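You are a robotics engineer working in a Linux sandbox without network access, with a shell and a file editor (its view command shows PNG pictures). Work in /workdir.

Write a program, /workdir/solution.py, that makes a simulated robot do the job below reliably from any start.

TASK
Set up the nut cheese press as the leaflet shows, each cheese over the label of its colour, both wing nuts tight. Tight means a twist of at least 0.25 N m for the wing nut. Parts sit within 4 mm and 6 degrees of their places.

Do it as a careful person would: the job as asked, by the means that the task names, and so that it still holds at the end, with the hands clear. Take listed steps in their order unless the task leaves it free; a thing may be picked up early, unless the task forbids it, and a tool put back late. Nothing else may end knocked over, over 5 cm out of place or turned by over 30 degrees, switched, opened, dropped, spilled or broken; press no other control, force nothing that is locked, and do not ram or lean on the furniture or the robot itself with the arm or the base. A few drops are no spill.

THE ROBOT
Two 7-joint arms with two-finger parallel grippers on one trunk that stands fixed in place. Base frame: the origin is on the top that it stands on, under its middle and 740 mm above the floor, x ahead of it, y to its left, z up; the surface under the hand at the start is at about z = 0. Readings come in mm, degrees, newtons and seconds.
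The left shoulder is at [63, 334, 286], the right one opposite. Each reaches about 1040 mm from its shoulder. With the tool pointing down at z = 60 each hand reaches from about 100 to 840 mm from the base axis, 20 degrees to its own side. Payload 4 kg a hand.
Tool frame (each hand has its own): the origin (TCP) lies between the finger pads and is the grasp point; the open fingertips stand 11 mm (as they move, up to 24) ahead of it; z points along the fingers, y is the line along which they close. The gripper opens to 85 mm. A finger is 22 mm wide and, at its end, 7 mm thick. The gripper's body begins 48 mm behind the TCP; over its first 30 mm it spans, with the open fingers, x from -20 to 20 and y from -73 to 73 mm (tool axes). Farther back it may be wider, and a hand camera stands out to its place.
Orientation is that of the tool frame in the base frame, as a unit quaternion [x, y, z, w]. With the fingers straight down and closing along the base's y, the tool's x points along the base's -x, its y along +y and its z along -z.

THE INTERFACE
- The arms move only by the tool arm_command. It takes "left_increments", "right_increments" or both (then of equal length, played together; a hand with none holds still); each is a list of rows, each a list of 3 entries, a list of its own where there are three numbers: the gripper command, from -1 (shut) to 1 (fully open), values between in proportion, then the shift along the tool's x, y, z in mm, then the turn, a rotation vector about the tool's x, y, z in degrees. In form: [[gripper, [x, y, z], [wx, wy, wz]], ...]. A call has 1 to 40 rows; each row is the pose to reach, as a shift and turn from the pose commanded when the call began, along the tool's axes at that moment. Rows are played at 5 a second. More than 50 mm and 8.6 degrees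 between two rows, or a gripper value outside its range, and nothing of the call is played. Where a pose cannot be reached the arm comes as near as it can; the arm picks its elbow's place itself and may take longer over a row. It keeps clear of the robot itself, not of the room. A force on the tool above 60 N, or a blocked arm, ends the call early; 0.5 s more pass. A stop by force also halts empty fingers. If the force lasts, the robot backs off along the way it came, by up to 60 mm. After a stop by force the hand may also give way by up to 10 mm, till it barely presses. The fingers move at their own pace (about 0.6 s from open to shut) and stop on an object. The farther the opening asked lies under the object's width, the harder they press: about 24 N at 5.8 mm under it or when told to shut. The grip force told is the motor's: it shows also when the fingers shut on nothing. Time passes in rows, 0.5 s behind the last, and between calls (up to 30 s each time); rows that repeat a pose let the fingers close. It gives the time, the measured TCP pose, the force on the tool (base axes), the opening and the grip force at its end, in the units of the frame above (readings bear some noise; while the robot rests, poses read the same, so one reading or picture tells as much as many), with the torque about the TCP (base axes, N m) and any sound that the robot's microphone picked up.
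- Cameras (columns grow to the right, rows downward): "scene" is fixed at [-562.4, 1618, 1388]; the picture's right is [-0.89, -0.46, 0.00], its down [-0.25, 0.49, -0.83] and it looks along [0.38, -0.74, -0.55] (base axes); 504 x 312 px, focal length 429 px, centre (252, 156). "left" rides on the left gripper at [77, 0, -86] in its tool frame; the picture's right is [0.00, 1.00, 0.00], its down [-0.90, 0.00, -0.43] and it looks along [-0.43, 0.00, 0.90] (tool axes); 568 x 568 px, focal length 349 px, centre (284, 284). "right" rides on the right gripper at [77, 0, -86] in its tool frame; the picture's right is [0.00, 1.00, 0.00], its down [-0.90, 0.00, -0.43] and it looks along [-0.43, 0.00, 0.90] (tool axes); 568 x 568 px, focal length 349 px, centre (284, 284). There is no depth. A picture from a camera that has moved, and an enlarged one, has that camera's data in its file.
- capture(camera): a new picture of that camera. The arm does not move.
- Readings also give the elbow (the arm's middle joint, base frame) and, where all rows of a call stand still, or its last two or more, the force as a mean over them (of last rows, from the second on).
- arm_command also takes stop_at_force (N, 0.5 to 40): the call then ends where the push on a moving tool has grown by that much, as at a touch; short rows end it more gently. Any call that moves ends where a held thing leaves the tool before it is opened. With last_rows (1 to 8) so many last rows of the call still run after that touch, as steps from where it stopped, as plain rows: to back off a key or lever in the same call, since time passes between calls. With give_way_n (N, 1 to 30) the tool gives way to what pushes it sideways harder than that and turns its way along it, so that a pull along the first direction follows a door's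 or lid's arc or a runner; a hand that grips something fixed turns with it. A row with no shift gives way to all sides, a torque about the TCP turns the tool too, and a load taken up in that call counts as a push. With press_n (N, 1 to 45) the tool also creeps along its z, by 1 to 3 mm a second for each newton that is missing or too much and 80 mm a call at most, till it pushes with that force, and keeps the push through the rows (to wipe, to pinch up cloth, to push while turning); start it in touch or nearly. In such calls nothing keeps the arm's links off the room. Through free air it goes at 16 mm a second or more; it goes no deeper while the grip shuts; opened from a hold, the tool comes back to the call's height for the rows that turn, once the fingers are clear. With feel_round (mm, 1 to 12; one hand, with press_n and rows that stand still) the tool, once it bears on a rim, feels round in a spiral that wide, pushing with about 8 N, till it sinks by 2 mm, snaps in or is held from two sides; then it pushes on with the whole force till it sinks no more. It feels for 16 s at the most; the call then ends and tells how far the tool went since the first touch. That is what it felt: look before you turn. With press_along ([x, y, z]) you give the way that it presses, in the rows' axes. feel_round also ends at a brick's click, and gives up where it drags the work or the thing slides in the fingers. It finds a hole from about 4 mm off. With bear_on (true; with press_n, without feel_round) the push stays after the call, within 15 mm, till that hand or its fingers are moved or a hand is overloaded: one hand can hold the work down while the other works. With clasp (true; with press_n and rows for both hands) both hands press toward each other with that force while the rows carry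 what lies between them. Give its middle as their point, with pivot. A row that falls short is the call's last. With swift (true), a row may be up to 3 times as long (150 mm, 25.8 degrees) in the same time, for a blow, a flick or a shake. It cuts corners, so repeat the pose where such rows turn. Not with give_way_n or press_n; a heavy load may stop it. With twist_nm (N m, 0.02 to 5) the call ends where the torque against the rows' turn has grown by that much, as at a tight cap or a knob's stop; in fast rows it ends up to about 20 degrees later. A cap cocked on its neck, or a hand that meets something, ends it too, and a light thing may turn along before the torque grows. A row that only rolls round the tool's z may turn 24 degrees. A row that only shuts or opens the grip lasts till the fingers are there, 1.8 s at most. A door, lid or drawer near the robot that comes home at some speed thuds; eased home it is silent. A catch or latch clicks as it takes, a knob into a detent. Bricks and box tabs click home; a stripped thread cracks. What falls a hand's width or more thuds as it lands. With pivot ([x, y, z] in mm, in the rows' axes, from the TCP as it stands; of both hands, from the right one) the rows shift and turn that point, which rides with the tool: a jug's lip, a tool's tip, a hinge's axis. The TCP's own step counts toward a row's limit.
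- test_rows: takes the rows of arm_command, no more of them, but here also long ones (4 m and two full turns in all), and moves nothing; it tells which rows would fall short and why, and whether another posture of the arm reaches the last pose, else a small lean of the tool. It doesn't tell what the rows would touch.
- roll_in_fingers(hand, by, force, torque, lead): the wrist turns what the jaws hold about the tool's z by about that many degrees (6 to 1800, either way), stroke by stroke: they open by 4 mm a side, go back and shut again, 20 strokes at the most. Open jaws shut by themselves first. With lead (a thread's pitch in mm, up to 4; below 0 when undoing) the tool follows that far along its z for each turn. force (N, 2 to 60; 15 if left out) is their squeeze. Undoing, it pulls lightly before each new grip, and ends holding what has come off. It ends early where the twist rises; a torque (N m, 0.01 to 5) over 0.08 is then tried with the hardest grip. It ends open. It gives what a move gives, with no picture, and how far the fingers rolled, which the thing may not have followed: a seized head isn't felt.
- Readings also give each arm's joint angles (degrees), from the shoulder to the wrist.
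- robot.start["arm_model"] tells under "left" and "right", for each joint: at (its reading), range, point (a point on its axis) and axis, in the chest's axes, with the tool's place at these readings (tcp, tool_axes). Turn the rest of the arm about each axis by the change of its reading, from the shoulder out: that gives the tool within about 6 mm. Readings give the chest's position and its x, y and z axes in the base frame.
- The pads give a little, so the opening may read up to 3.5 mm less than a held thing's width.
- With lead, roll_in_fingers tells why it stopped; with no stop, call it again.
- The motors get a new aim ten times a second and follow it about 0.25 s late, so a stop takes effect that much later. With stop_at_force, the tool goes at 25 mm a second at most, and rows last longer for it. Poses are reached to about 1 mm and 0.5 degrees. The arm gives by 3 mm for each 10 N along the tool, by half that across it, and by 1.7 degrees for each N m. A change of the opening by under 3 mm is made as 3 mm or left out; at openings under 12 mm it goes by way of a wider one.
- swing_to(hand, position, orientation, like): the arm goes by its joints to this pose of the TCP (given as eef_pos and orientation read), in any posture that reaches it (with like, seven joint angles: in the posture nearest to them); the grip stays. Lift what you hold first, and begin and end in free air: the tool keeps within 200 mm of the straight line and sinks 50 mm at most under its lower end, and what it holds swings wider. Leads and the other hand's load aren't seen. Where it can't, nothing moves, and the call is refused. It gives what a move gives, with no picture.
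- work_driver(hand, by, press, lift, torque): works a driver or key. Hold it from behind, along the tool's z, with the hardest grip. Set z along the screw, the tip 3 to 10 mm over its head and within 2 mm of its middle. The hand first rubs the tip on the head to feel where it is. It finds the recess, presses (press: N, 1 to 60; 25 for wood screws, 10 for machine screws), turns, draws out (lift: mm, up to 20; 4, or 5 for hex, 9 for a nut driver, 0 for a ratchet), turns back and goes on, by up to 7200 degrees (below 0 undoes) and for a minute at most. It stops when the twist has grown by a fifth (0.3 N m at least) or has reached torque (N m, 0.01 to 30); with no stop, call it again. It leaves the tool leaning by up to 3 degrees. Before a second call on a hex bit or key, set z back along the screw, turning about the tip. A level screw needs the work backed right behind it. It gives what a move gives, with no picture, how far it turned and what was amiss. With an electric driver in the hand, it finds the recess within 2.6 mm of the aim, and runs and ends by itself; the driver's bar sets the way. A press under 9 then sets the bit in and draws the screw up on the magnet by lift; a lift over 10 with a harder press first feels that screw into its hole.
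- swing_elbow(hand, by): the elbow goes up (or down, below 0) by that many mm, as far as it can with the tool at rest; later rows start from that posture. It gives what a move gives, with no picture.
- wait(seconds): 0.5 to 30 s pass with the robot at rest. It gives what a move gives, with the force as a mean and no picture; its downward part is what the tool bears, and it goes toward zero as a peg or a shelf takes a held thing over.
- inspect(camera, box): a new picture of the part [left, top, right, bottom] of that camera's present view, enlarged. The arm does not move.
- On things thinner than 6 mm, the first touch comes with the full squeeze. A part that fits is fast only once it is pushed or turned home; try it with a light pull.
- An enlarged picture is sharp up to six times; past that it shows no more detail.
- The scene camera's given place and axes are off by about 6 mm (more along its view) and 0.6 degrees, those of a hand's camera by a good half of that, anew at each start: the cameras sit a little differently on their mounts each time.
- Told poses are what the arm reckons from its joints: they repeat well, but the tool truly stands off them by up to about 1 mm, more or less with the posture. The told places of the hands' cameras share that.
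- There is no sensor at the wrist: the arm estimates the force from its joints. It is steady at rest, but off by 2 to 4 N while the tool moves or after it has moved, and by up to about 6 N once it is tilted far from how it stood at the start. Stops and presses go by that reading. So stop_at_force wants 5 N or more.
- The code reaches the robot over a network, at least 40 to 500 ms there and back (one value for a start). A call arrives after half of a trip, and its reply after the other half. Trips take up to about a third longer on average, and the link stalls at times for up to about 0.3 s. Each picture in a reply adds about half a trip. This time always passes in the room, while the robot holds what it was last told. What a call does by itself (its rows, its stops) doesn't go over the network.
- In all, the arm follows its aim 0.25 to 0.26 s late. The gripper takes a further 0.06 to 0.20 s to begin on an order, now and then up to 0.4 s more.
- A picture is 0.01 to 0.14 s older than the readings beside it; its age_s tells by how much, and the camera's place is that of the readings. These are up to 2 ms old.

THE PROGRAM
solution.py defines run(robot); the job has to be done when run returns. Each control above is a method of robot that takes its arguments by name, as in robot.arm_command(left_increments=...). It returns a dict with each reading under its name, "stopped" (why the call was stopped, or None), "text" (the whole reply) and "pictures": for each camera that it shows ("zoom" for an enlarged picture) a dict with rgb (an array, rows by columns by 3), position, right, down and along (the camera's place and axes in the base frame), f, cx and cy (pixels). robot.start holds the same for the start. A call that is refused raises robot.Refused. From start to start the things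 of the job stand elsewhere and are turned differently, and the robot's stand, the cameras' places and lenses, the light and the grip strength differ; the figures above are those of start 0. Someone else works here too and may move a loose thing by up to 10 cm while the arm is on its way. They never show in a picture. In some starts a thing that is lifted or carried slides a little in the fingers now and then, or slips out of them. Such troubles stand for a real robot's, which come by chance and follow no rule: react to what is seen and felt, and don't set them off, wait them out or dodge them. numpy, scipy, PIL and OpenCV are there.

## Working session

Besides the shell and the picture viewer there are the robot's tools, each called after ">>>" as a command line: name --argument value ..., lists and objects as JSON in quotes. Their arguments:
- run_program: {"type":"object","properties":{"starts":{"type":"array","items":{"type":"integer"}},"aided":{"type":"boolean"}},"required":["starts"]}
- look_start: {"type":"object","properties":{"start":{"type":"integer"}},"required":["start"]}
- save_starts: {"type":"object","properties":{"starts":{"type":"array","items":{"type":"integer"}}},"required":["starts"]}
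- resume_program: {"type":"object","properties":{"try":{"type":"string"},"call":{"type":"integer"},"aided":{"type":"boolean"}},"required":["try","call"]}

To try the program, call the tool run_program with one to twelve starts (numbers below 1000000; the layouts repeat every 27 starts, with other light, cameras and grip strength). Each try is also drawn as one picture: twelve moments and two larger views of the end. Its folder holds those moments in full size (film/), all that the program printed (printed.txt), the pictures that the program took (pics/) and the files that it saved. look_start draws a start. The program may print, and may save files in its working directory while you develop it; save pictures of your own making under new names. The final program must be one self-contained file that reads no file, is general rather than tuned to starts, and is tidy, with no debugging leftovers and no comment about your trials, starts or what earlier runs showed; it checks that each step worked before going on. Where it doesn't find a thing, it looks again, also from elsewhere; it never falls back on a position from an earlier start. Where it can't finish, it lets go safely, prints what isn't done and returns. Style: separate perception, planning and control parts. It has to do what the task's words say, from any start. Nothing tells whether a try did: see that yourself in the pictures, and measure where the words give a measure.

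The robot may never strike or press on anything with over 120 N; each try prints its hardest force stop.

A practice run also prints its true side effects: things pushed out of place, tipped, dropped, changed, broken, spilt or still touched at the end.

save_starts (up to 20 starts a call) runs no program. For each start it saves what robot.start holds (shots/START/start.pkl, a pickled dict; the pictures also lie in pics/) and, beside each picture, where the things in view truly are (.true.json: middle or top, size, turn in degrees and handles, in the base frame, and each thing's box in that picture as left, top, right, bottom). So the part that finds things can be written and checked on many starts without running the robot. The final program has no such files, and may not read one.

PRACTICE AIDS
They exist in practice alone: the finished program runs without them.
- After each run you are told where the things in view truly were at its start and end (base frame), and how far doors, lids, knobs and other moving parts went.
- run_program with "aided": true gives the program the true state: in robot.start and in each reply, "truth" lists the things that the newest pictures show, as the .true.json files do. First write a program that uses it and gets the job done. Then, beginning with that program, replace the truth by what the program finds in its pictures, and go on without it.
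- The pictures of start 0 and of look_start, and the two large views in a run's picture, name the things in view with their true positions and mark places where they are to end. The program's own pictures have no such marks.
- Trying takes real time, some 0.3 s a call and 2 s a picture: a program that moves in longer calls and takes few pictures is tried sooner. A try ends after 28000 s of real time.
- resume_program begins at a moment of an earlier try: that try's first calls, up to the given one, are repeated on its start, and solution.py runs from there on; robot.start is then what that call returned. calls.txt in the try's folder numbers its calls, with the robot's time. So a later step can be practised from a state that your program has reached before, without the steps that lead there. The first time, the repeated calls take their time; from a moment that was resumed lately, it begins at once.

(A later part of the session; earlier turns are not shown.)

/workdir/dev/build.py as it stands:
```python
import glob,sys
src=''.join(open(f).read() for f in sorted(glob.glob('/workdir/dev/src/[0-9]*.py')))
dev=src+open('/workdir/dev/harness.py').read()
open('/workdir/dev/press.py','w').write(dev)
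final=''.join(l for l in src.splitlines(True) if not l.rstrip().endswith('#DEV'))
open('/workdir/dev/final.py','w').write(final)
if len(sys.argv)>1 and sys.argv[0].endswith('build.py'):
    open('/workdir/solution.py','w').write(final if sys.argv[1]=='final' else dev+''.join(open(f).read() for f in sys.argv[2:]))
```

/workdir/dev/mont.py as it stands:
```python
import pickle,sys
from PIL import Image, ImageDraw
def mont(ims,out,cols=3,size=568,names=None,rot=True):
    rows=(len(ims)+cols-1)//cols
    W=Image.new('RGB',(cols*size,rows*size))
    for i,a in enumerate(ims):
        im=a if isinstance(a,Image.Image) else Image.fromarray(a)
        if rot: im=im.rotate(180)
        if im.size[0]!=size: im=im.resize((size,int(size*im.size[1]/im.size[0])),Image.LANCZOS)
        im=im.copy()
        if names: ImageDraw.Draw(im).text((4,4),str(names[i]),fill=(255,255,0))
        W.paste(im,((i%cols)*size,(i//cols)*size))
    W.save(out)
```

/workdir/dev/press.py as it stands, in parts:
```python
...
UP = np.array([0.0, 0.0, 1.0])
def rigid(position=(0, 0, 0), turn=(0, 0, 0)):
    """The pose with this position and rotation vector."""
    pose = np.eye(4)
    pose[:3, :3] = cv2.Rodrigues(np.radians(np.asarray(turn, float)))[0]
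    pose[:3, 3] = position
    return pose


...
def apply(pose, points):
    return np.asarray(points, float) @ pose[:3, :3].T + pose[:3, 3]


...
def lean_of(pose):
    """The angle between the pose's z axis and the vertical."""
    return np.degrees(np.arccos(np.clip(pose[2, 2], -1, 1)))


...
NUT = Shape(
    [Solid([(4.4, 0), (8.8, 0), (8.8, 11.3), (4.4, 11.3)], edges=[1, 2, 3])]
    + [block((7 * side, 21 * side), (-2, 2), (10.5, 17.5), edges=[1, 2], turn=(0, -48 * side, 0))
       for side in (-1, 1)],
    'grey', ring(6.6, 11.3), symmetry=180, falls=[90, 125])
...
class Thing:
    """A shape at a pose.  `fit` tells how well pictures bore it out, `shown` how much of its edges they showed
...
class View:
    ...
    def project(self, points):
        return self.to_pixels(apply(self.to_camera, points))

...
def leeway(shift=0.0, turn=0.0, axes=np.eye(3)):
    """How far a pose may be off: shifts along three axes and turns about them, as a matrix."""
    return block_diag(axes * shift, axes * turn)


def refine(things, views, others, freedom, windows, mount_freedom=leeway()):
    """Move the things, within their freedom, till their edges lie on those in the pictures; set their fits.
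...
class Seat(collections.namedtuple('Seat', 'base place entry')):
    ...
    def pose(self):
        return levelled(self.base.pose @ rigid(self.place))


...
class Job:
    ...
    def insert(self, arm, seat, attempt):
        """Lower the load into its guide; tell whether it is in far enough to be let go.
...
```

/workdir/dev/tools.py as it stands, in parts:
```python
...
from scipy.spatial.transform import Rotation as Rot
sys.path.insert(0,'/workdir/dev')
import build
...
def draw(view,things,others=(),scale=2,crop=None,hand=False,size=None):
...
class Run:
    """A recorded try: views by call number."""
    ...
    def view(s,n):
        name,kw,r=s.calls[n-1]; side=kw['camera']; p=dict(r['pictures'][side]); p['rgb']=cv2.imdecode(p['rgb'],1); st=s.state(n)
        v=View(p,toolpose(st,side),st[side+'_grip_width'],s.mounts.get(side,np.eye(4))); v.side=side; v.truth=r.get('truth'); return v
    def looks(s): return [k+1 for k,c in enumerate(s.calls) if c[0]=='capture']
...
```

```bash
cd /workdir; cat dev/src/4_search.py
```

```text
def overhead(views, xs, ys, height, colour):
    """The views laid on a level plane and summed up, as four maps: the two parts of the edge normal
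    at twice its angle, the likeness to the colour, and how many views show the spot."""
    plane = grid(xs, ys, [height]).reshape(len(xs), len(ys), 3)
    maps = np.zeros((4, len(xs), len(ys)), np.float32)
    for view in views:
        pixels = view.project(plane)
        blur = max(0.6, 0.5 * (xs[1] - xs[0]) * view.focal / (view.eye[2] - height))
        rgb = sample(cv2.GaussianBlur(view.rgb, (0, 0), blur), pixels)
        gx, gy = (cv2.Sobel(rgb, -1, 1 - dy, dy, scale=1 / 8) for dy in (1, 0))
        xx, xy, yy = (np.einsum('ijk,ijk->ij', a, b) / 3 for a, b in ((gx, gx), (gx, gy), (gy, gy)))
        norm = xx + yy + (2 + 0.025 * rgb[..., 1]) ** 2
        shown = cv2.erode(sample(view.clear, pixels), np.ones((3, 3), np.uint8))
        maps += shown * np.array([(xx - yy) / norm, 2 * xy / norm, likeness(sample(view.tints, pixels), colour),
                                  np.ones_like(norm)])
    return maps


def thinned(points, count):
    return points[np.unique(np.linspace(0, len(points) - 1, count).astype(int))]


def search(shape, views, area, rests):
    """Yield likely poses of the shape over the area (a pair of corners), the best first; it lies in one of the `rests`."""
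    cell = np.clip(shape.radius / 20, 1.25, 4)
    rim = int(np.linalg.norm(shape.skin, axis=1).max() / cell) + 2
    xs, ys = (np.arange(low - rim * cell, high + rim * cell, cell) for low, high in np.transpose(area))
    maps = functools.lru_cache(None)(lambda level: overhead(views, xs, ys, level * 2 * cell, shape.colour))

    def maps_at(point):
        i, j = rim + np.round(point[:2] / cell).astype(int)
        return maps(round(point[2] / 2 / cell))[:, i:i + len(xs) - 2 * rim, j:j + len(ys) - 2 * rim]

    def score(pose, edges):
        flat = unit(edges[:, 3:] @ pose[:2, :3].T)
        weights = 1 / ((flat @ flat.T) ** 2).sum(1)     # so that each direction counts the same
        match, cover = 0, 0.4 * float(weights.sum())
        for point, (x, y), weight in zip(apply(pose, edges[:, :3]), flat.tolist(), weights.tolist()):
            cos, sin, _, shown = maps_at(point)
            match, cover = match + weight * (y * y - x * x) * cos - weight * 2 * x * y * sin, cover + weight * shown
        alike, shown = sum(maps_at(point)[2:] for point in apply(pose, thinned(shape.paint, 10)))
        return match / cover * (0.15 + alike / (shown + 2))

    poses, best, which = [], 0, 0
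    for rest in rests:
        above = rest[:3, 3] + 1000 * UP
        points, tangents = shape.edges(apply(inverse(rest), above))
        seen = unhidden(apply(rest, points), above, [Thing('', shape, rest)]) & (np.abs(tangents @ rest[2, :3]) < 0.9)
        edges = thinned(np.hstack([points, tangents])[seen], 48)
        period = shape.symmetry if abs(rest[2, 2]) > 0.9 else 360
        for yaw in np.arange(0, period or 1, np.degrees(1.5 * cell / shape.radius)):
            poses.append(rigid(turn=yaw * UP) @ rest)
            scores = score(poses[-1], edges)
            best, which = np.maximum(best, scores), np.where(scores > best, len(poses) - 1, which)
    while best.max() > 0.08:
        i, j = np.unravel_index(np.argmax(best), best.shape)
        log('   peak', best[i, j], xs[rim + i], ys[rim + j])  #DEV
        yield shifted(poses[which[i, j]], (xs[rim + i], ys[rim + j], 0))
        cv2.circle(best, (int(j), int(i)), int(14 / cell), 0, -1)


def candidates(name, shape, views, area, rests, others, count):
    """The likeliest things of the shape that lie on the free counter, clear of the others."""
    guesses = (Thing(name, shape, pose) for pose in search(shape, views, area, rests))
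    return itertools.islice((guess for guess in guesses
                             if on_counter(guess) and not any(overlap(guess, other) for other in others)), count)


def tipped(thing):
    return lean_of(thing.pose) > 35


def freedom_of(thing):
    """How far a thing that was seen before may be off, as it rests on its support."""
    shows_turn = thing.shape.symmetry or 20 < lean_of(thing.pose) < 160
    turn = 25 if thing.shape is NUT else 250 / thing.shape.radius
    return leeway((2.5, 2.5, 0), (0, 0, turn if shows_turn else 0))


def settled(guess, views, others, freedom, guesses=None):
    """The guess fitted again and again, as long as its fit grows."""
    best = fitted(guess, views, others, freedom, guesses)
    for _ in range(2):
        if 0.25 < best.fit < 0.6:
            best = max(best, fitted(best, views, others, freedom), key=lambda thing: thing.fit)
    return best


def overlap(thing, other):
    """Whether the two would take up the same room."""
    first, second = sorted((thing, other), key=lambda t: t.shape.radius)
    skin = first.shape.skin[::5]
    local = apply(inverse(second.pose) @ first.pose, np.vstack([skin, (skin + first.shape.middle) / 2]))
    inside = np.all((local > second.shape.low + 3) & (local < second.shape.high - 3), axis=1)
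    if second.shape is SLAB:
        inside &= local[:, 2] < 16
    elif not second.shape.symmetry:
        inside &= np.hypot(*local[:, :2].T) < second.shape.radius - 3
    return inside.mean() > 0.1


def same(thing, other):
    """Whether the thing is only the other seen again: in the same place, or a cheese of the same colour."""
    alike = thing.shape is other.shape is CHEESE and np.linalg.norm(thing.tint - other.tint) < 0.18
    return alike or overlap(thing, other)


def calibrate(views, shapes, area):
    """The camera's true seat on the hand, from views of a tray with three things of each of the shapes."""
    things = [thing for shape in shapes for thing in candidates('', shape, views, area, [rigid(TRAY_FLOOR * UP)], [], 3)]
    refine(things, views, [], leeway((3, 3, 0)), (7, 5, 4, 3, 2, 1.5), leeway((1.5, 1.5, 4), 0.3))
    things = [thing for thing in things if thing.fit > 0.3]
    refine(things, views, [], leeway((1, 1, 0)), (2, 1.5, 1, 1), leeway((0.7, 0.7, 2), 0.15))
    log('mount', views[0].mount[:3, 3], turn_of(views[0].mount), [round(t.fit, 2) for t in things])  #DEV
    return views[0].mount


def read_labels(slab, views, others):
    """The tints of the three labels on the slab's side, in the order of SLOTS; None if they don't show."""
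    for side in (-1, 1):
        patches = [apply(slab.pose, grid(slot + np.array([-19, -17, 17, 19]), [52 * side], (9, 12, 15)))
                   for slot in SLOTS]
        tints = [tints_at(patch, views, [slab, *others]) for patch in patches]
        if min(map(len, tints)) >= 6:
            tints = np.array([np.median(tint, axis=0) for tint in tints])
            if np.ptp(tints, axis=0).max() > 0.25:
                return tints
    return None


def matched(cheeses, labels):
    """The cheeses in the order of the labels that are nearest to their tints."""
    _, order = linear_sum_assignment([[((label - cheese.tint) ** 2).sum() for cheese in cheeses] for label in labels])
    return [cheeses[k] for k in order]


class Terrain:
    """A map of the heights of the things on the counter and of what stands behind and beside them."""
    CELL, CORNER, SIZE = 1.5, np.array([0.0, -780.0]), (540, 1000)

    def __init__(self, things):
        x, y = np.indices(self.SIZE) * self.CELL + self.CORNER[:, None, None]
        leaflet = np.clip((x - 528) * np.tan(np.radians(60)), 0, 280) * ((y > -262) & (y < 200))
        jars = 150 * (np.hypot(x - 665, np.maximum(y + 490, 0)) < 63)
        kitchen_roll, cloth, wall = 240 * (np.hypot(x - 660, y - 370) < 70), 40 * (y < -565), 300 * (x > 720)
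        self.heights = np.max([leaflet, jars, kitchen_roll, cloth, wall], axis=0).astype(np.float32)
        for thing in things:
            points = apply(thing.pose, thing.shape.fine_skin)
            np.maximum.at(self.heights, self.cells(points), points[:, 2])
        self.widened = {}

    def cells(self, points):
        return tuple(np.clip((points[:, :2] - self.CORNER) / self.CELL + 0.5, 0, np.array(self.SIZE) - 1).astype(int).T)

    def rise(self, points, margin):
        """How far the points would have to rise to clear all that stands within `margin` of them."""
        if margin not in self.widened:
            size = 2 * round(margin / self.CELL) + 1
            self.widened[margin] = cv2.dilate(self.heights, cv2.getStructuringElement(cv2.MORPH_ELLIPSE, (size, size)))
        return (self.widened[margin][self.cells(points)] - points[:, 2]).max()


ROOM = Terrain([])


def on_counter(thing):
    """Whether the thing is on the free counter; the leaflet behind it bears drawings of all the parts."""
    return ROOM.rise(np.array([thing.middle * (1, 1, 0)]), 0) < 12


class Scene:
    """What is known of the things on the counter.  `press` lists the slab and the parts that sit on it."""

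    def __init__(self):
        self.fixtures, self.things, self.press = [], [], []

    def all(self, shape):
        return [thing for thing in self.things if thing.shape is shape]

    def besides(self, *things):
        return [other for other in self.things if other not in things]

    def neighbours(self, part):
        """The loose things that stand close enough to the part to hinder the fingers, the nearest first."""
        skin = cKDTree(apply(part.pose, part.shape.skin)[:, :2])
        gaps = {other: skin.query(apply(other.pose, other.shape.skin)[:, :2])[0].min()
                for other in self.besides(part, *self.press)}
        return sorted((other for other in gaps if gaps[other] < 45), key=gaps.get)

    def terrain(self, *without):
        return Terrain(self.fixtures + self.besides(*without))

    def floor_at(self, point):
        on_tray = any(thing.shape is TRAY and thing.contains([[*point[:2], 2]])[0] for thing in self.fixtures)
        return TRAY_FLOOR if on_tray else 0.0

    def add_tray(self, views, area, with_rails):
        for tray in candidates('tray', TRAY, views, area, [np.eye(4)], [], 1):
            tray = settled(tray, views, [], freedom_of(tray))
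            log('tray', tray.fit, tray.pose[:3, 3], bearing(tray.pose[:3, 0]))  #DEV
            self.fixtures.append(tray)
            if with_rails:
                facing_away = rigid(tray.pose[:3, 3], wrapped(bearing(tray.pose[:3, 0]), 180) * UP)
                self.fixtures.append(Thing('rails', RAILS, facing_away))

    def find(self, name, shape, count, views, area, others):
        """Up to `count` things of the shape that stand upright in the area, clear of the others."""
        heights = (4, 12, 20) if shape is BAR else (0,) if shape is SLAB else (TRAY_FLOOR,)
        found = []
        for guess in candidates(name, shape, views, area, [rigid(z * UP) for z in heights], others, count + 5):
            if sum(thing.credit > 0.58 for thing in found) == count:
                break
            if shape is BAR:
                trial = settled(guess, views, others, leeway((4, 4, 4), (18, 4, 2), guess.pose[:3, :3]))
            else:
                guess.pose[2, 3] = self.floor_at(guess.middle)
                trial = settled(guess, views, others, freedom_of(guess))
            log('find', name, trial.fit, trial.pose[:3, 3], turn_of(trial.pose), trial.shown)  #DEV
            rivals = [thing for thing in found if overlap(trial, thing)]
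            if trial.credit > max([GOOD_FIT] + [rival.credit for rival in rivals]):
                found = [thing for thing in found if thing not in rivals] + [trial]
        return sorted(found, key=lambda thing: -thing.credit)[:count]

    def at_rest(self, guess, views, others):
        """The guess fitted as it lies flat on what is under it or, if that fits clearly better, askew."""
        terrain = Terrain(self.fixtures + others)
        slants = [(0, 0, -sink, *axis) for axis in ring(18, 0, 6) for sink in (0, 8)]
        askew = settled(guess, views, others, leeway(3, 9), slants)
        pose = guess.pose if tipped(guess) else nudged(guess.pose, 0, righting(guess.pose), guess.shape.middle)
        flat = Thing(guess.name, guess.shape, shifted(pose, terrain.rise(apply(pose, guess.shape.skin), 0) * UP))
        flat = fitted(flat, views, others, freedom_of(flat))
        supported = -5 < terrain.rise(apply(askew.pose, guess.shape.skin), 0) < 12 or askew.credit > 0.6
        log('fallen', guess.name, guess.middle, askew.credit, askew.middle, lean_of(askew.pose), supported, 'flat', flat.credit, flat.middle)  #DEV
        return askew if supported and askew.credit > flat.credit + 0.04 else flat

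    def find_fallen(self, name, shape, views, area, others):
        """A list of the one thing of the shape, if any, that lies in the area: upright, askew or tipped over,
        on the counter or on other things."""
        doubles = [other for other in others if other.shape is shape or {other.shape, shape} == {CHEESE, PLUNGER}]
        tops = {round(apply(part.pose, part.shape.height * UP)[2]) for part in self.press[1:]}
        found = []
        for levels, rest in itertools.product(([2], [12, 23, 32, *tops]), shape.rests):
            for guess in candidates(name, shape, views, area, [shifted(rest, z * UP) for z in levels], doubles, 4):
                trial = self.at_rest(guess, views, others)
                if trial.credit > GOOD_FIT and not any(same(trial, double) for double in doubles):
                    found.append(trial)
            if any(thing.credit > 0.65 for thing in found):
                break
        return sorted(found, key=lambda thing: thing.credit)[-1:]

    def discover(self, name, shape, count, views, area, thorough):
        """Add things of the shape till there are `count`; tell whether there are."""
        if len(self.all(shape)) < count:
            self.things += self.find(name, shape, count - len(self.all(shape)), views, area, self.things)
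        for _ in range(thorough * (count - len(self.all(shape)))):
            self.things += self.find_fallen(name, shape, views, area, self.things)
        return len(self.all(shape)) == count

    def move(self, thing, pose):
        """Set a thing's pose; the press moves as a whole, but does not turn with a nut."""
        motion = rigid((pose - thing.pose)[:3, 3]) if thing.shape is NUT else pose @ inverse(thing.pose)
        for other in self.press * (thing in self.press):
            other.pose = motion @ other.pose
        thing.pose = pose

    def follow(self, thing, views, trust=0):
        """Correct the pose of a thing that is about where it was, unless it seems off by less than `trust`;
        tell whether it is there.  One that was leaning may have settled since."""
        if lean_of(thing.pose) > 4 and not tipped(thing):
            seen = self.at_rest(thing, views, self.besides(thing))
        else:
            seen = fitted(thing, views, self.besides(thing), freedom_of(thing))
        log('follow', thing.name, seen.fit, seen.pose[:3, 3], seen.pose[:3, 3] - thing.pose[:3, 3], truth_gap(seen), bearing(seen.pose[:3, 0]))  #DEV
        if seen.fit > GOOD_FIT and np.linalg.norm(seen.middle - thing.middle) >= trust:
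            self.move(thing, seen.pose)
        return seen.fit > GOOD_FIT

    def follow_rod(self, view):
        """Correct the place of the nearer rod, with the other kept on its line; tell whether the view shows it."""
        slab = self.press[0]
        place = min(RODS, key=lambda x: np.linalg.norm(apply(slab.pose, (x, 0, 0)) - view.eye))
        rod = Thing('rod', ROD, slab.pose @ rigid((place, 0, 0)))
        seen = fitted(rod, [view], self.besides(slab), leeway((1.5, 1.5, 0)))
        log('rod', seen.fit, (seen.pose - rod.pose)[:3, 3], seen.pose[:3, 3])  #DEV
        if seen.fit > 0.35:
            along, across, _ = apply(inverse(rod.pose), seen.pose[:3, 3])
            turn = np.degrees(across / (2 * place))
            self.move(slab, nudged(slab.pose, along * slab.pose[:3, 0], turn * UP, (-place, 0, 0)))
        return seen.fit > 0.35

    def strays(self, view):
        """The loose things that the view should show plainly from above, but doesn't."""
        strays = []
        for thing in self.besides(*self.press):
            others, ghost = self.besides(thing), Thing(thing.name, thing.shape, thing.pose)
            shown, whole = len(visible_edges(thing, view, others)[0]), len(thing.shape.edges(1000 * UP)[0])
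            large = thing.shape.radius > 20 * view.pixel_size(thing.middle)
            if shown > 0.4 * whole and large and unit(view.eye - thing.middle)[2] > 0.5:
                refine([ghost], [view], others, freedom_of(thing), (4, 2.5, 1.5, 1))
                if ghost.fit < 0.3 and fitted(thing, [view], others, freedom_of(thing)).fit < 0.3:
                    strays.append(thing)
                    log('stray', thing.name, ghost.fit, shown / whole, truth_gap(thing))  #DEV
        return strays

    def seek(self, thing, views, area):
        """Find a thing anew in the area; tell whether it is there."""
        if thing in self.press:
            found = self.find(thing.name, thing.shape, 1, views, area, self.besides(*self.press))
        else:
            found = self.find_fallen(thing.name, thing.shape, views, area, self.besides(thing))
        for seen in found:
            log('sought', thing.name, seen.fit, seen.middle, lean_of(seen.pose), truth_gap(seen))  #DEV
            turned_round = thing.shape.symmetry and seen.pose[:3, 0] @ thing.pose[:3, 0] < 0
            self.move(thing, seen.pose @ rigid(turn=180 * bool(turned_round) * UP))
        return bool(found)

    def sits(self, part, pose, views):
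        """Whether the views show the part at this pose."""
        seen = fitted(Thing(part.name, part.shape, pose), views, self.besides(part), leeway(1.5, (1.5, 1.5, 1)))
        off = (seen.pose - pose)[:3, 3]
        log('check', part.name, seen.fit, off, lean_of(seen.pose), truth_gap(seen))  #DEV
        return seen.fit > GOOD_FIT and np.hypot(*off[:2]) < 3.5 and abs(off[2]) < 2.8 and lean_of(seen.pose) < 5
```

```bash
cd /workdir; python dev/build.py dev >/dev/null; cat > /tmp/v2.py <<'E'
import sys; sys.path.insert(0,'/workdir/dev')
from tools import *
ims=[]
for a in sys.argv[1:]:
    r,n=a.split(':'); v=Run(r).view(int(n)); im=v.rgb.astype(np.uint8).copy(); cv2.putText(im,a,(5,25),0,.8,(255,255,0),2); ims.append(im)
while len(ims)>3 and len(ims)%3: ims.append(0*ims[0])
im=np.vstack([np.hstack(ims[k:k+3]) for k in range(0,len(ims),3)])
cv2.imwrite('/tmp/m.png',im[...,::-1])
E
python /tmp/v2.py 014_start44:53 014_start44:55 014_start40:43 014_start50:64 014_start50:66 014_start40:41; ls runs/014_start44; cat dev/tools.py | head -80
```

```text
calls.pkl
calls.txt
film
film.png
log.txt
pics
printed.txt
solution.py
states.pkl
import glob, pickle, sys, numpy as np, cv2, os
from scipy.spatial.transform import Rotation as Rot
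sys.path.insert(0,'/workdir/dev')
import build
from press import *
import press
from mont import mont
np.set_printoptions(precision=2,suppress=True,linewidth=200)
def toolpose(rep,side):
    T=np.eye(4); T[:3,:3]=Rot.from_quat(rep[side+'_orientation']).as_matrix(); T[:3,3]=rep[side+'_eef_pos']; return T
def side_of(pic,rep): return min(('left','right'),key=lambda s:np.linalg.norm(np.array(rep[s+'_eef_pos'])-pic['position']))
def load(path,mounts=None):
    out={}
    for n,pic,rep in pickle.load(open(path,'rb')):
        s=side_of(pic,rep); v=View(pic,toolpose(rep,s),rep[s+'_grip_width'],mounts[s] if mounts else np.eye(4)); v.side=s; v.rep=rep; out[n]=v
    return out
def draw(view,things,others=(),scale=2,crop=None,hand=False,size=None):
    im=view.rgb.astype(np.uint8); o=np.zeros(2)
    if crop is not None:
        u=view.project(np.asarray(crop[0],float)); h=int(crop[1]/view.pixel_size(crop[0])*view.focal/view.focal); o=np.round(u-h); 
        im=cv2.getRectSubPix(im,(2*h,2*h),tuple((o+h-.5).tolist())); scale=(size or 600)/(2*h)
    im=cv2.resize(im,None,fx=scale,fy=scale,interpolation=cv2.INTER_CUBIC)
    for t in things:
        P,_=visible_edges(t,view,[x for x in list(things)+list(others) if x is not t])
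        for u in (view.project(apply(t.pose,P))-o)*scale-.5: cv2.circle(im,tuple(np.round(u*16).astype(int).tolist()),16,(0,255,0) if t.shape.colour!='cheese' else (255,0,255),-1,cv2.LINE_AA,4)
    if hand:
        for s in view.hand.shape.solids:
            L=apply(view.to_camera,apply(view.hand.pose,s.skin(4))); L=L[L[:,2]>20]
            if len(L)>2: cv2.polylines(im,[cv2.convexHull(((view.to_pixels(L)-o)*scale).astype(np.int32))],True,(255,255,0),1)
    return im
M15={'left':rigid([-0.51,-1.15,0.4],[0.04,-0.32,0.1]),'right':rigid([-0.52,-0.31,5.18],[-0.06,0.23,-0.11])}
KIND={'slab':SLAB,'pan':PAN,'plate':PLATE,'mould':MOULD,'nut cheese':CHEESE,'plunger':PLUNGER,'bar':BAR,'spring':SPRING}
def true_things(truth):
    out=[]
    for t in truth:
        sh=[v for k,v in KIND.items() if k in t['name']]
        if not sh: continue
        z=t['foot_top_z'][0]
        th=Thing(t['name'],sh[0],rigid((*t['centre'][:2],z),(0,0,t['yaw']))); th.true=t; out.append(th)
    return out
MF=(1.5,1.5,4,.3,.3,.3)
import re
class Run:
    """A recorded try: views by call number."""
    def __init__(s,name):
        s.dir='/workdir/runs/'+name; s.start,s.calls=pickle.load(open(s.dir+'/calls.pkl','rb')); s.log=open(s.dir+'/log.txt').read().split('\n')
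        s.mounts={}
        for side,l in zip(('left','right'),[l for l in s.log if ' mount ' in l]):
            a=re.findall(r'\[([^\]]*)\]',l); s.mounts[side]=rigid(*[np.array(x.split(),float) for x in a[:2]])
    def state(s,n):
        for k in range(n-1,-1,-1):
            if 'left_eef_pos' in s.calls[k][2]: return s.calls[k][2]
        return s.start
    def view(s,n):
        name,kw,r=s.calls[n-1]; side=kw['camera']; p=dict(r['pictures'][side]); p['rgb']=cv2.imdecode(p['rgb'],1); st=s.state(n)
        v=View(p,toolpose(st,side),st[side+'_grip_width'],s.mounts.get(side,np.eye(4))); v.side=side; v.truth=r.get('truth'); return v
    def looks(s): return [k+1 for k,c in enumerate(s.calls) if c[0]=='capture']
def _scene(s,n):
    if not hasattr(s,'states'): s.states=pickle.load(open(s.dir+'/states.pkl','rb'))
    st=s.states[n]; sc=Scene()
    def un(p):
        t=Thing(p[0],getattr(press,p[1]),p[2].copy()); t.fit,t.tint=p[3:]; return t
    sc.things=[un(p) for p in st['things']]; sc.fixtures=[un(p) for p in st['fixtures']]; sc.press=[sc.things[k] for k in st['press']]
    sc.arms=st['arms']; sc.labels=st['labels']
    sc.load=next((sc.things[a['load']] for a in st['arms'].values() if a['load'] is not None),None)
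    return sc
Run.scene=_scene
```

View /tmp/m.png

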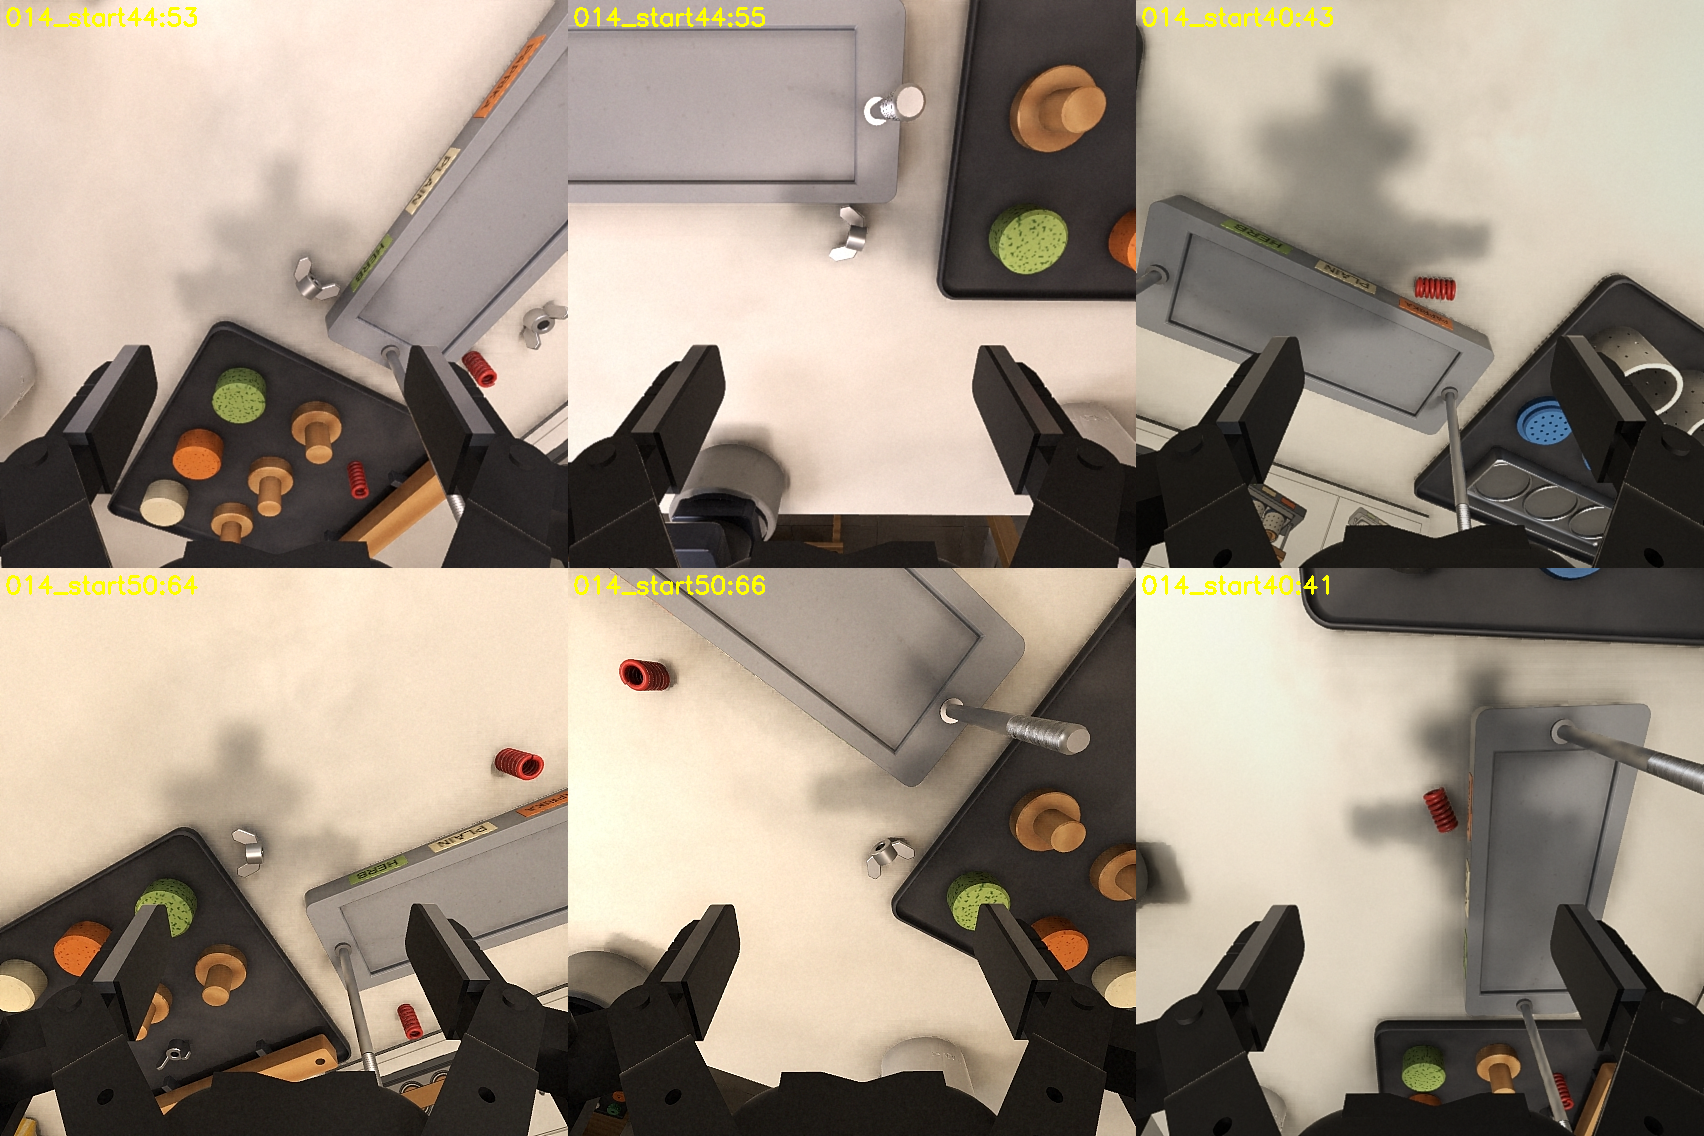

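```bash
cd /workdir; cat dev/src/3_perception.py
```

```text
# ==================================================================================== perception

class Thing:
    """A shape at a pose.  `fit` tells how well pictures bore it out, `shown` how much of its edges they showed
    (summed over the pictures) and `tint` in what colour."""

    def __init__(self, name, shape, pose):
        self.name, self.shape, self.pose = name, shape, pose
        self.fit, self.shown, self.tint = 0.0, 0.0, np.zeros(2)

    @property
    def middle(self):
        return apply(self.pose, self.shape.middle)

    @property
    def credit(self):
        """The fit, counted the less the less there was to see."""
        return self.fit * min(1, 0.4 + 0.6 * self.shown)

    def contains(self, points):
        return self.shape.contains(apply(inverse(self.pose), points))


def sample(image, pixels, interpolation=cv2.INTER_LINEAR):
    """The image's values at a two-dimensional array of pixel places; zero outside."""
    return cv2.remap(image, (pixels - 0.5).astype(np.float32), None, interpolation)


class View:
    """A picture from a hand camera.  `mount` is the camera's true pose in the frame of its told pose."""

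    def __init__(self, picture, tool, opening, mount):
        self.rgb = picture['rgb'].astype(np.float32)
        self.focal, self.centre = picture['f'], np.array([picture['cx'], picture['cy']])
        self.told = np.eye(4)
        axes = np.column_stack([picture['right'], picture['down'], picture['along']])
        self.told[:3, :3], self.told[:3, 3] = Rotation.from_matrix(axes).as_matrix(), picture['position']
        self.hand = Thing('hand', hand_shape(round(opening)), tool)
        self.set_mount(mount)
        smooth = cv2.GaussianBlur(self.rgb, (0, 0), 0.7)
        self.slopes = [cv2.Sobel(smooth, -1, dx, 1 - dx, scale=1 / 8) for dx in (1, 0)]
        self.grain = (1.2 + 0.012 * cv2.GaussianBlur(self.rgb.mean(2), (0, 0), 3)) ** 2

    def set_mount(self, mount):
        self.mount, self.camera = mount, self.told @ mount
        self.to_camera, self.eye = inverse(self.camera), self.camera[:3, 3]

    def to_pixels(self, local):
        return self.centre + self.focal * local[..., :2] / np.maximum(local[..., 2:], 1)

    def project(self, points):
        return self.to_pixels(apply(self.to_camera, points))

    def normals(self, points, tangents):
        along = unit(self.project(points + 0.1 * tangents) - self.project(points))
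        return np.column_stack([-along[:, 1], along[:, 0]])

    def in_frame(self, points, border=4):
        pixels = self.project(points)
        return np.all((pixels > border) & (pixels < np.array(self.rgb.shape[1::-1]) - border), axis=-1)

    def pixel_size(self, point):
        return np.linalg.norm(point - self.eye) / self.focal

    def clear(self):
        """A mask of the pixels that the hand does not cover."""
        mask = np.ones(self.rgb.shape[:2], np.float32)
        for solid in self.hand.shape.solids:
            local = apply(self.to_camera @ self.hand.pose, solid.skin(6.0))
            local = local[local[:, 2] > 20]
            if len(local) > 2:
                cv2.fillConvexPoly(mask, cv2.convexHull(self.to_pixels(local).astype(np.int32)), 0)
        return cv2.erode(mask, np.ones((9, 9), np.uint8))

    def tints(self):
        """For each pixel log(red / green) and log(green / blue), with the picture's colour cast taken out."""
        smooth = cv2.GaussianBlur(self.rgb, (0, 0), 1.0)
        tints = -np.diff(np.log(smooth + 6), axis=2)
        plain = (self.clear > 0) & (smooth.min(2) > 30) & (smooth.max(2) < 245) & (np.abs(tints).max(2) < 0.3)
        cast = np.median(tints[plain], axis=0) if plain.any() else 0
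        return (tints - cast) * (smooth.min(2, keepdims=True) < 225)

    def nearest_edges(self, pixels, normals, window):
        """Along each normal: the distance to the likeliest edge, and how clear that edge is (0 to 1)."""
        steps = spread(np.ceil(2 * window + 1), 0.5)
        places = pixels[:, None] + steps[:, None] * normals[:, None]
        gx, gy = (sample(slope, places, cv2.INTER_CUBIC) for slope in self.slopes)
        nx, ny = normals.T[..., None, None]
        across, along = ((gx * nx + gy * ny) ** 2).mean(2), ((gx * ny - gy * nx) ** 2).mean(2)
        clarity = np.maximum(across - 2 * along, 0) / (across + along + sample(self.grain, places) + 1e-3)
        strength = np.sqrt(across)
        peak = (strength >= np.roll(strength, 1, 1)) & (strength > np.roll(strength, -1, 1))
        peak[:, [0, -1]] = False
        best = np.argmax(peak * clarity * np.sqrt(strength) * np.exp(-0.5 * (steps / window) ** 2), axis=1)
        rows, best = np.arange(len(pixels)), np.clip(best, 1, len(steps) - 2)
        before, top, after = (strength[rows, best + k] for k in (-1, 0, 1))
        fraction = np.clip(0.5 * (after - before) / np.maximum(2 * top - before - after, 1e-6), -0.5, 0.5)
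        return steps[best] + 0.5 * fraction, (peak * clarity)[rows, best]


RAY_STEPS = np.concatenate([[0.9, 1.6, 2.5, 3.6], np.arange(5, 60, 2.0), np.arange(60, 260, 3.5)])


def unhidden(points, eye, things):
    """Which of the points none of the things hides from the eye."""
    free = np.ones(len(points), bool)
    distance = np.linalg.norm(eye - points, axis=1)
    steps = np.minimum(RAY_STEPS, distance[:, None] - 45)
    rays = points[:, None] + steps[..., None] * unit(eye - points)[:, None]
    low, high = rays.min((0, 1), initial=np.inf), rays.max((0, 1), initial=-np.inf)
    for thing in things:
        corners = apply(thing.pose, grid(*zip(thing.shape.low, thing.shape.high)))
        if np.all(corners.max(0) > low) and np.all(corners.min(0) < high):
            free[free] = ~thing.contains(rays[free].reshape(-1, 3)).reshape(-1, len(RAY_STEPS)).any(1)
    return free


def visible_edges(thing, view, others):
    """The points and tangents of the thing's edges that the view should show, in the thing's frame."""
    points, tangents = thing.shape.edges(apply(inverse(thing.pose), view.eye))
    world = apply(thing.pose, points)
    seen = view.in_frame(world)
    seen[seen] = unhidden(world[seen], view.eye, [thing, view.hand, *others])
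    return points[seen], tangents[seen]


def edge_gaps(thing, view, points, tangents, window):
    """For each edge point: its gap to the picture's edge, that edge's clarity, and how the gap answers
    to a shift and turn of the thing and to a shift and turn of the camera."""
    world = apply(thing.pose, points)
    pixels, normals = view.project(world), view.normals(world, tangents @ thing.pose[:3, :3].T)
    gap, clarity = view.nearest_edges(pixels, normals, window)
    shift = np.column_stack([((view.project(world + 0.1 * axis) - pixels) * normals).sum(1) / 0.1
                             for axis in np.eye(3)])
    axes = view.camera[:3, :3]
    of_thing = np.hstack([shift, np.radians(np.cross(world - thing.middle, shift))])
    of_camera = -np.hstack([shift @ axes, np.radians(np.cross(world - view.eye, shift)) @ axes])
    return gap, clarity, of_thing, of_camera


TINTS = {'grey': [(0, 0)], 'blue': [(-0.36, -0.35)], 'wood': [(0.24, 0.35)], 'red': [(0.8, 0.05)],
         'cheese': [(-0.13, 0.47), (0.01, 0.13), (0.45, 0.6)]}


def likeness(tints, colour):
    """How near the tints lie to the named colour, from 0 to 1."""
    return np.max([np.exp(-0.5 * ((tints - tint) ** 2).sum(-1) / (0.13 + 0.15 * np.hypot(*tint)) ** 2)
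                   for tint in TINTS[colour]], axis=0)


def tints_at(points, views, things):
    """The tints that the views show at those of the points that the things leave in sight."""
    tints = [np.zeros((0, 2))]
    for view in views:
        seen = points[view.in_frame(points) & unhidden(points, view.eye, [view.hand, *things])]
        if len(seen):
            tints.append(sample(view.tints, view.project(seen)[None])[0])
    return np.vstack(tints)


def leeway(shift=0.0, turn=0.0, axes=np.eye(3)):
    """How far a pose may be off: shifts along three axes and turns about them, as a matrix."""
    return block_diag(axes * shift, axes * turn)


def refine(things, views, others, freedom, windows, mount_freedom=leeway()):
    """Move the things, within their freedom, till their edges lie on those in the pictures; set their fits.

    Edges are sought within each of the `windows` (pixels) in turn.  With `mount_freedom` the camera's
    seat on the hand is corrected too.
    """
    scale = block_diag(*[freedom] * len(things), mount_freedom)
    poses, mounts = [thing.pose for thing in things], [view.mount for view in views]
    sights = [(k, view, *visible_edges(thing, view, [other for other in (*things, *others) if other is not thing]))
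              for k, thing in enumerate(things) for view in views]
    sights = [sight for sight in sights if len(sight[2]) > 8]
    for thing in things:
        thing.fit = 0.0
    if not sights:
        return
    owner = np.concatenate([np.full(len(points), k) for k, _, points, _ in sights])
    share = np.concatenate([np.full(len(points), min(1, 60 / len(points))) for _, _, points, _ in sights])
    state = np.zeros(len(scale))
    for window in windows:
        found = [edge_gaps(things[k], view, points, tangents, window) for k, view, points, tangents in sights]
        gap, clarity, of_thing, of_camera = map(np.concatenate, zip(*found))
        slope = np.hstack([of_thing * (owner == k)[:, None] for k in range(len(things))] + [of_camera]) @ scale
        step = np.zeros(len(scale))
        for _ in range(4):
            weight = share * clarity / (1 + ((gap - slope @ step) / (0.6 * window)) ** 2)
            normal = slope.T @ (slope * weight[:, None]) + np.eye(len(scale))
            step = np.linalg.solve(normal, slope.T @ (weight * gap) - state)
        state += step
        *moves, seat = (scale @ state).reshape(-1, 2, 3)
        for thing, pose, move in zip(things, poses, moves):
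            thing.pose = nudged(pose, *move, thing.shape.middle)
        for view, mount in zip(views, mounts):
            view.set_mount(mount @ rigid(*seat))
    agreement = clarity * np.exp(-0.5 * ((gap - slope @ step) / 1.2) ** 2)
    for k in np.unique(owner):
        thing = things[k]
        tints = tints_at(apply(thing.pose, thing.shape.paint), views, [*things, *others])
        thing.fit = float(agreement[owner == k].mean())
        thing.shown = np.sum(owner == k) / len(thing.shape.edges(1000 * UP)[0])
        if len(tints):
            thing.fit *= min(1, 0.3 + 1.4 * likeness(tints, thing.shape.colour).mean())
            thing.tint = np.median(tints, axis=0)


GOOD_FIT = 0.42


def fitted(thing, views, others, freedom, guesses=None):
    """A copy of the thing, refined from its pose and, unless that fits well, from other guesses.

    A guess is a shift and a turn; left out, they are the steps to the bounds of the freedom.
    """
    if guesses is None:
        guesses = [sign * step for step in freedom.T if step.any() for sign in (1, -1)]
    window = max(3, 2 / min(view.pixel_size(thing.middle) for view in views))
    best = None
    for step in [np.zeros(6), *guesses]:
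        trial = Thing(thing.name, thing.shape, nudged(thing.pose, *np.reshape(step, (2, 3)), thing.shape.middle))
        refine([trial], views, others, freedom, np.geomspace(window, 1.5, 4))
        refine([trial], views, others, freedom / 3, (1.2, 1))
        if best is None or trial.fit > best.fit + 0.02:
            best = trial
        if best.fit > 0.7 and thing.shape is not BAR:
            break
    return best


def as_held(part, view, others):
    """The part as the picture shows it between the fingers, where it may have slid down, swung or rolled."""
    axes, pad = view.hand.pose[:3, :3], apply(view.hand.pose, 19 * UP)
    sideways, twist = {BAR: (0.5, 0.5), NUT: (0.15, 3)}.get(part.shape, (0.15, 0))
    for rolls, loose in (([0], 0), ([7, -7, 14, -14], 1)):
        guesses = [(*apply(rigid(pad, turn), part.middle - pad - slide * UP) - part.middle, *turn)
                   for turn in grid(rolls, (0, 7, -7, 14, -14), [0]) @ axes.T for slide in (0, 3.5, 7, 10.5, 14)]
        freedom = leeway((0.8, sideways + loose, 1.5), (2 * loose, 1, twist), axes)
        seen = fitted(part, [view], others, freedom, guesses)
        if seen.fit > GOOD_FIT:
            break
    if part.shape is BAR:       # the pads keep it square, whatever slight twist the picture shows
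        twist = wrapped(bearing(seen.pose[:3, 0] @ axes), 180)
        seen.pose = nudged(seen.pose, 0, -twist * axes[:, 2], apply(inverse(seen.pose), view.eye))
    return seen
```

```bash
cd /workdir; cat > /tmp/n1.py <<'E'
import sys; sys.path.insert(0,'/workdir/dev')
from tools import *
ims=[]
for d in sorted(glob.glob('runs/014_start*')):
    R=Run(d[5:])
    for l in R.log:
        if 'DRILL state wing' in l:
            n=int(l.split()[0][1:]); p=np.array(re.findall(r'\[([^\]]*)\]',l)[0].split(),float)
            k=[x for x in R.looks() if x<=n][-1]
            v=R.view(k); im=v.rgb.astype(np.uint8).copy(); u=v.project(p)
            cv2.circle(im,tuple(int(a) for a in u),40,(255,0,255),2); im=cv2.resize(im[:420],(341,252),interpolation=cv2.INTER_AREA)
            cv2.putText(im,d[-2:]+':%d'%k,(5,25),0,.8,(0,0,255),2); ims.append(im)
while len(ims)%5: ims.append(0*ims[0])
cv2.imwrite('/tmp/m.png',np.vstack([np.hstack(ims[k:k+5]) for k in range(0,len(ims),5)])[...,::-1])
E
python /tmp/n1.py
```

```text
(no output)
```

View /tmp/m.png

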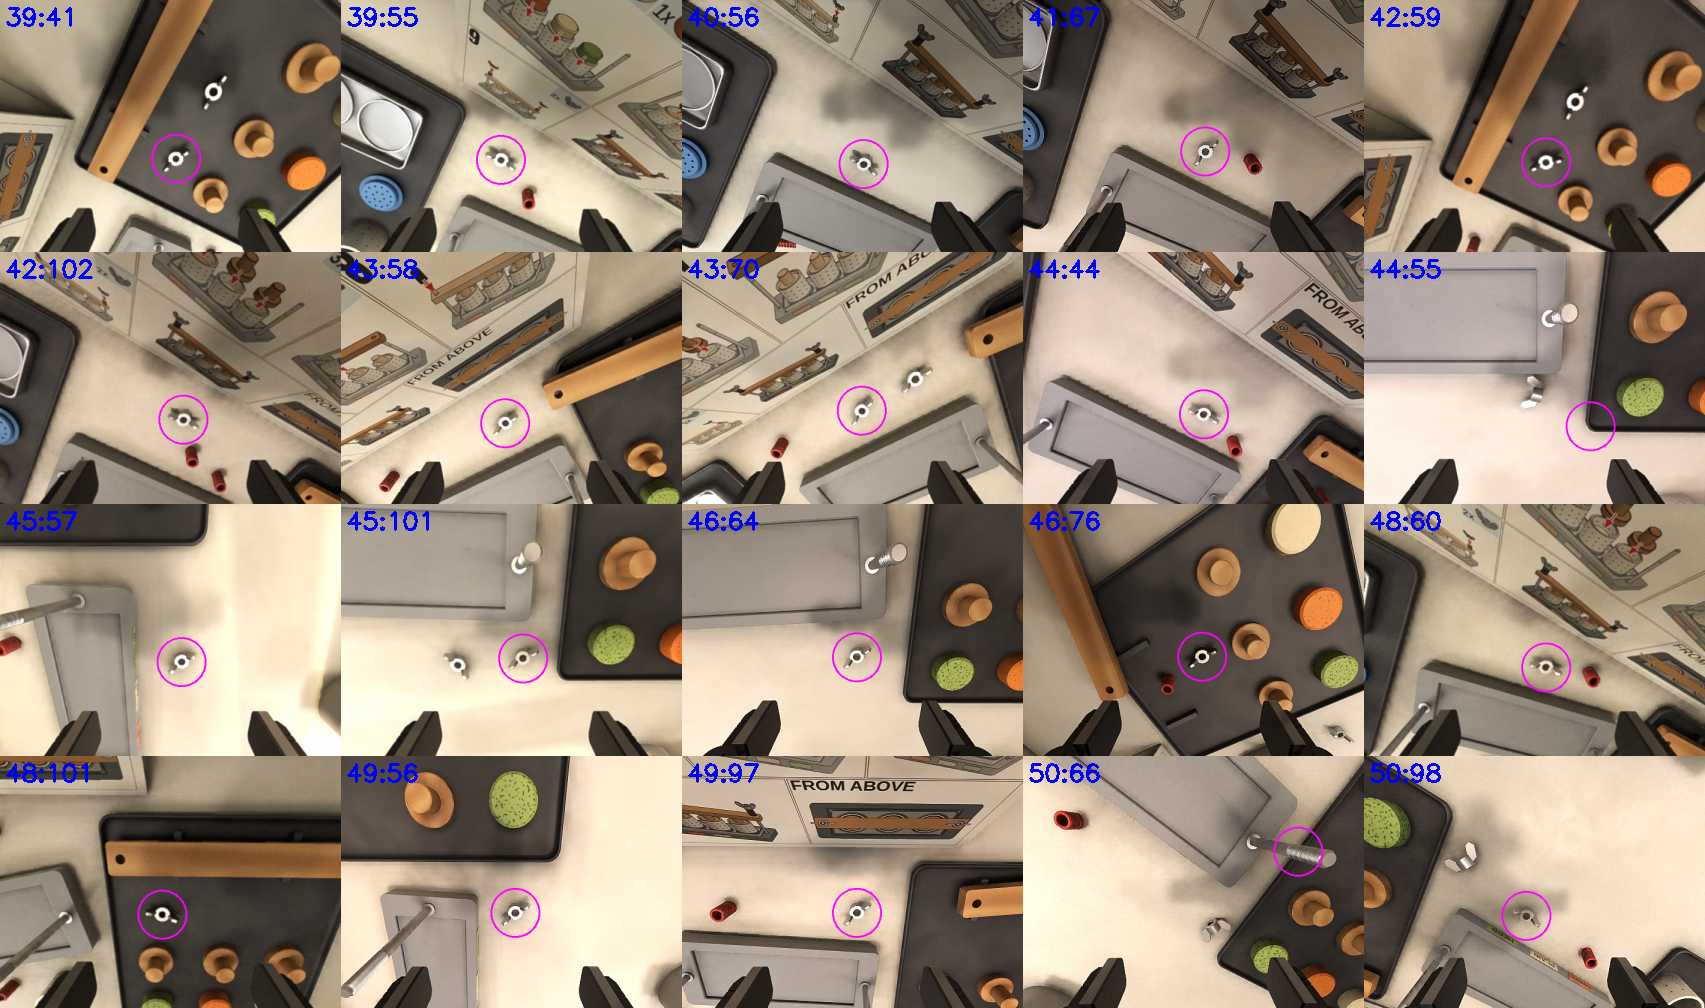

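```bash
cd /workdir; cat > /tmp/n2.py <<'E'
import sys; sys.path.insert(0,'/workdir/dev')
from tools import *
ims=[]
for r,ns,p in (('014_start44',(53,55),(283,-127,8)),('014_start50',(64,66),(264,-164,8))):
    R=Run(r); vs=[R.view(n) for n in ns]; sc=R.scene(ns[-1]); others=[t for t in sc.things if t.shape is not NUT]
    best=None
    for roll in (110,125):
      for yaw in range(0,360,20):
        for dx,dy in ((0,0),(4,0),(-4,0),(0,4),(0,-4)):
            g=Thing('n',NUT,rigid((p[0]+dx,p[1]+dy,8))@rigid(turn=yaw*UP)@rigid(turn=(roll,0,0))@rigid(-NUT.middle))
            refine([g],vs,others,leeway(3,9),(6,4,2.5,1.5,1))
            if best is None or g.fit>best.fit: best=g
    print(best.fit,best.middle,lean_of(best.pose),best.pose[:3,:3],apply(best.pose,NUT.skin)[:,2].min())
    pickle.dump(best.pose,open('/tmp/nut_%s.pkl'%r,'wb'))
    for v in vs: ims.append(draw(v,[best],others,crop=(best.middle,32),size=560)[:550,:550])
cv2.imwrite('/tmp/m.png',np.vstack([np.hstack(ims[:2]),np.hstack(ims[2:])])[...,::-1])
E
time python /tmp/n2.py
```

```text
0.3828063521985447 [ 286.92 -126.53    5.93] 115.32917503814232 [[-0.69 -0.44 -0.58]
 [-0.7   0.18  0.7 ]
 [-0.2   0.88 -0.43]] -3.5333765695403088
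0.42601382274837524 [ 260.41 -166.61    9.12] 113.99603041489645 [[-0.97  0.23  0.02]
 [ 0.11  0.39  0.91]
 [ 0.2   0.89 -0.41]] -0.1121499091395588
real	0m14.792s
user	0m14.733s
sys	0m0.105s
```

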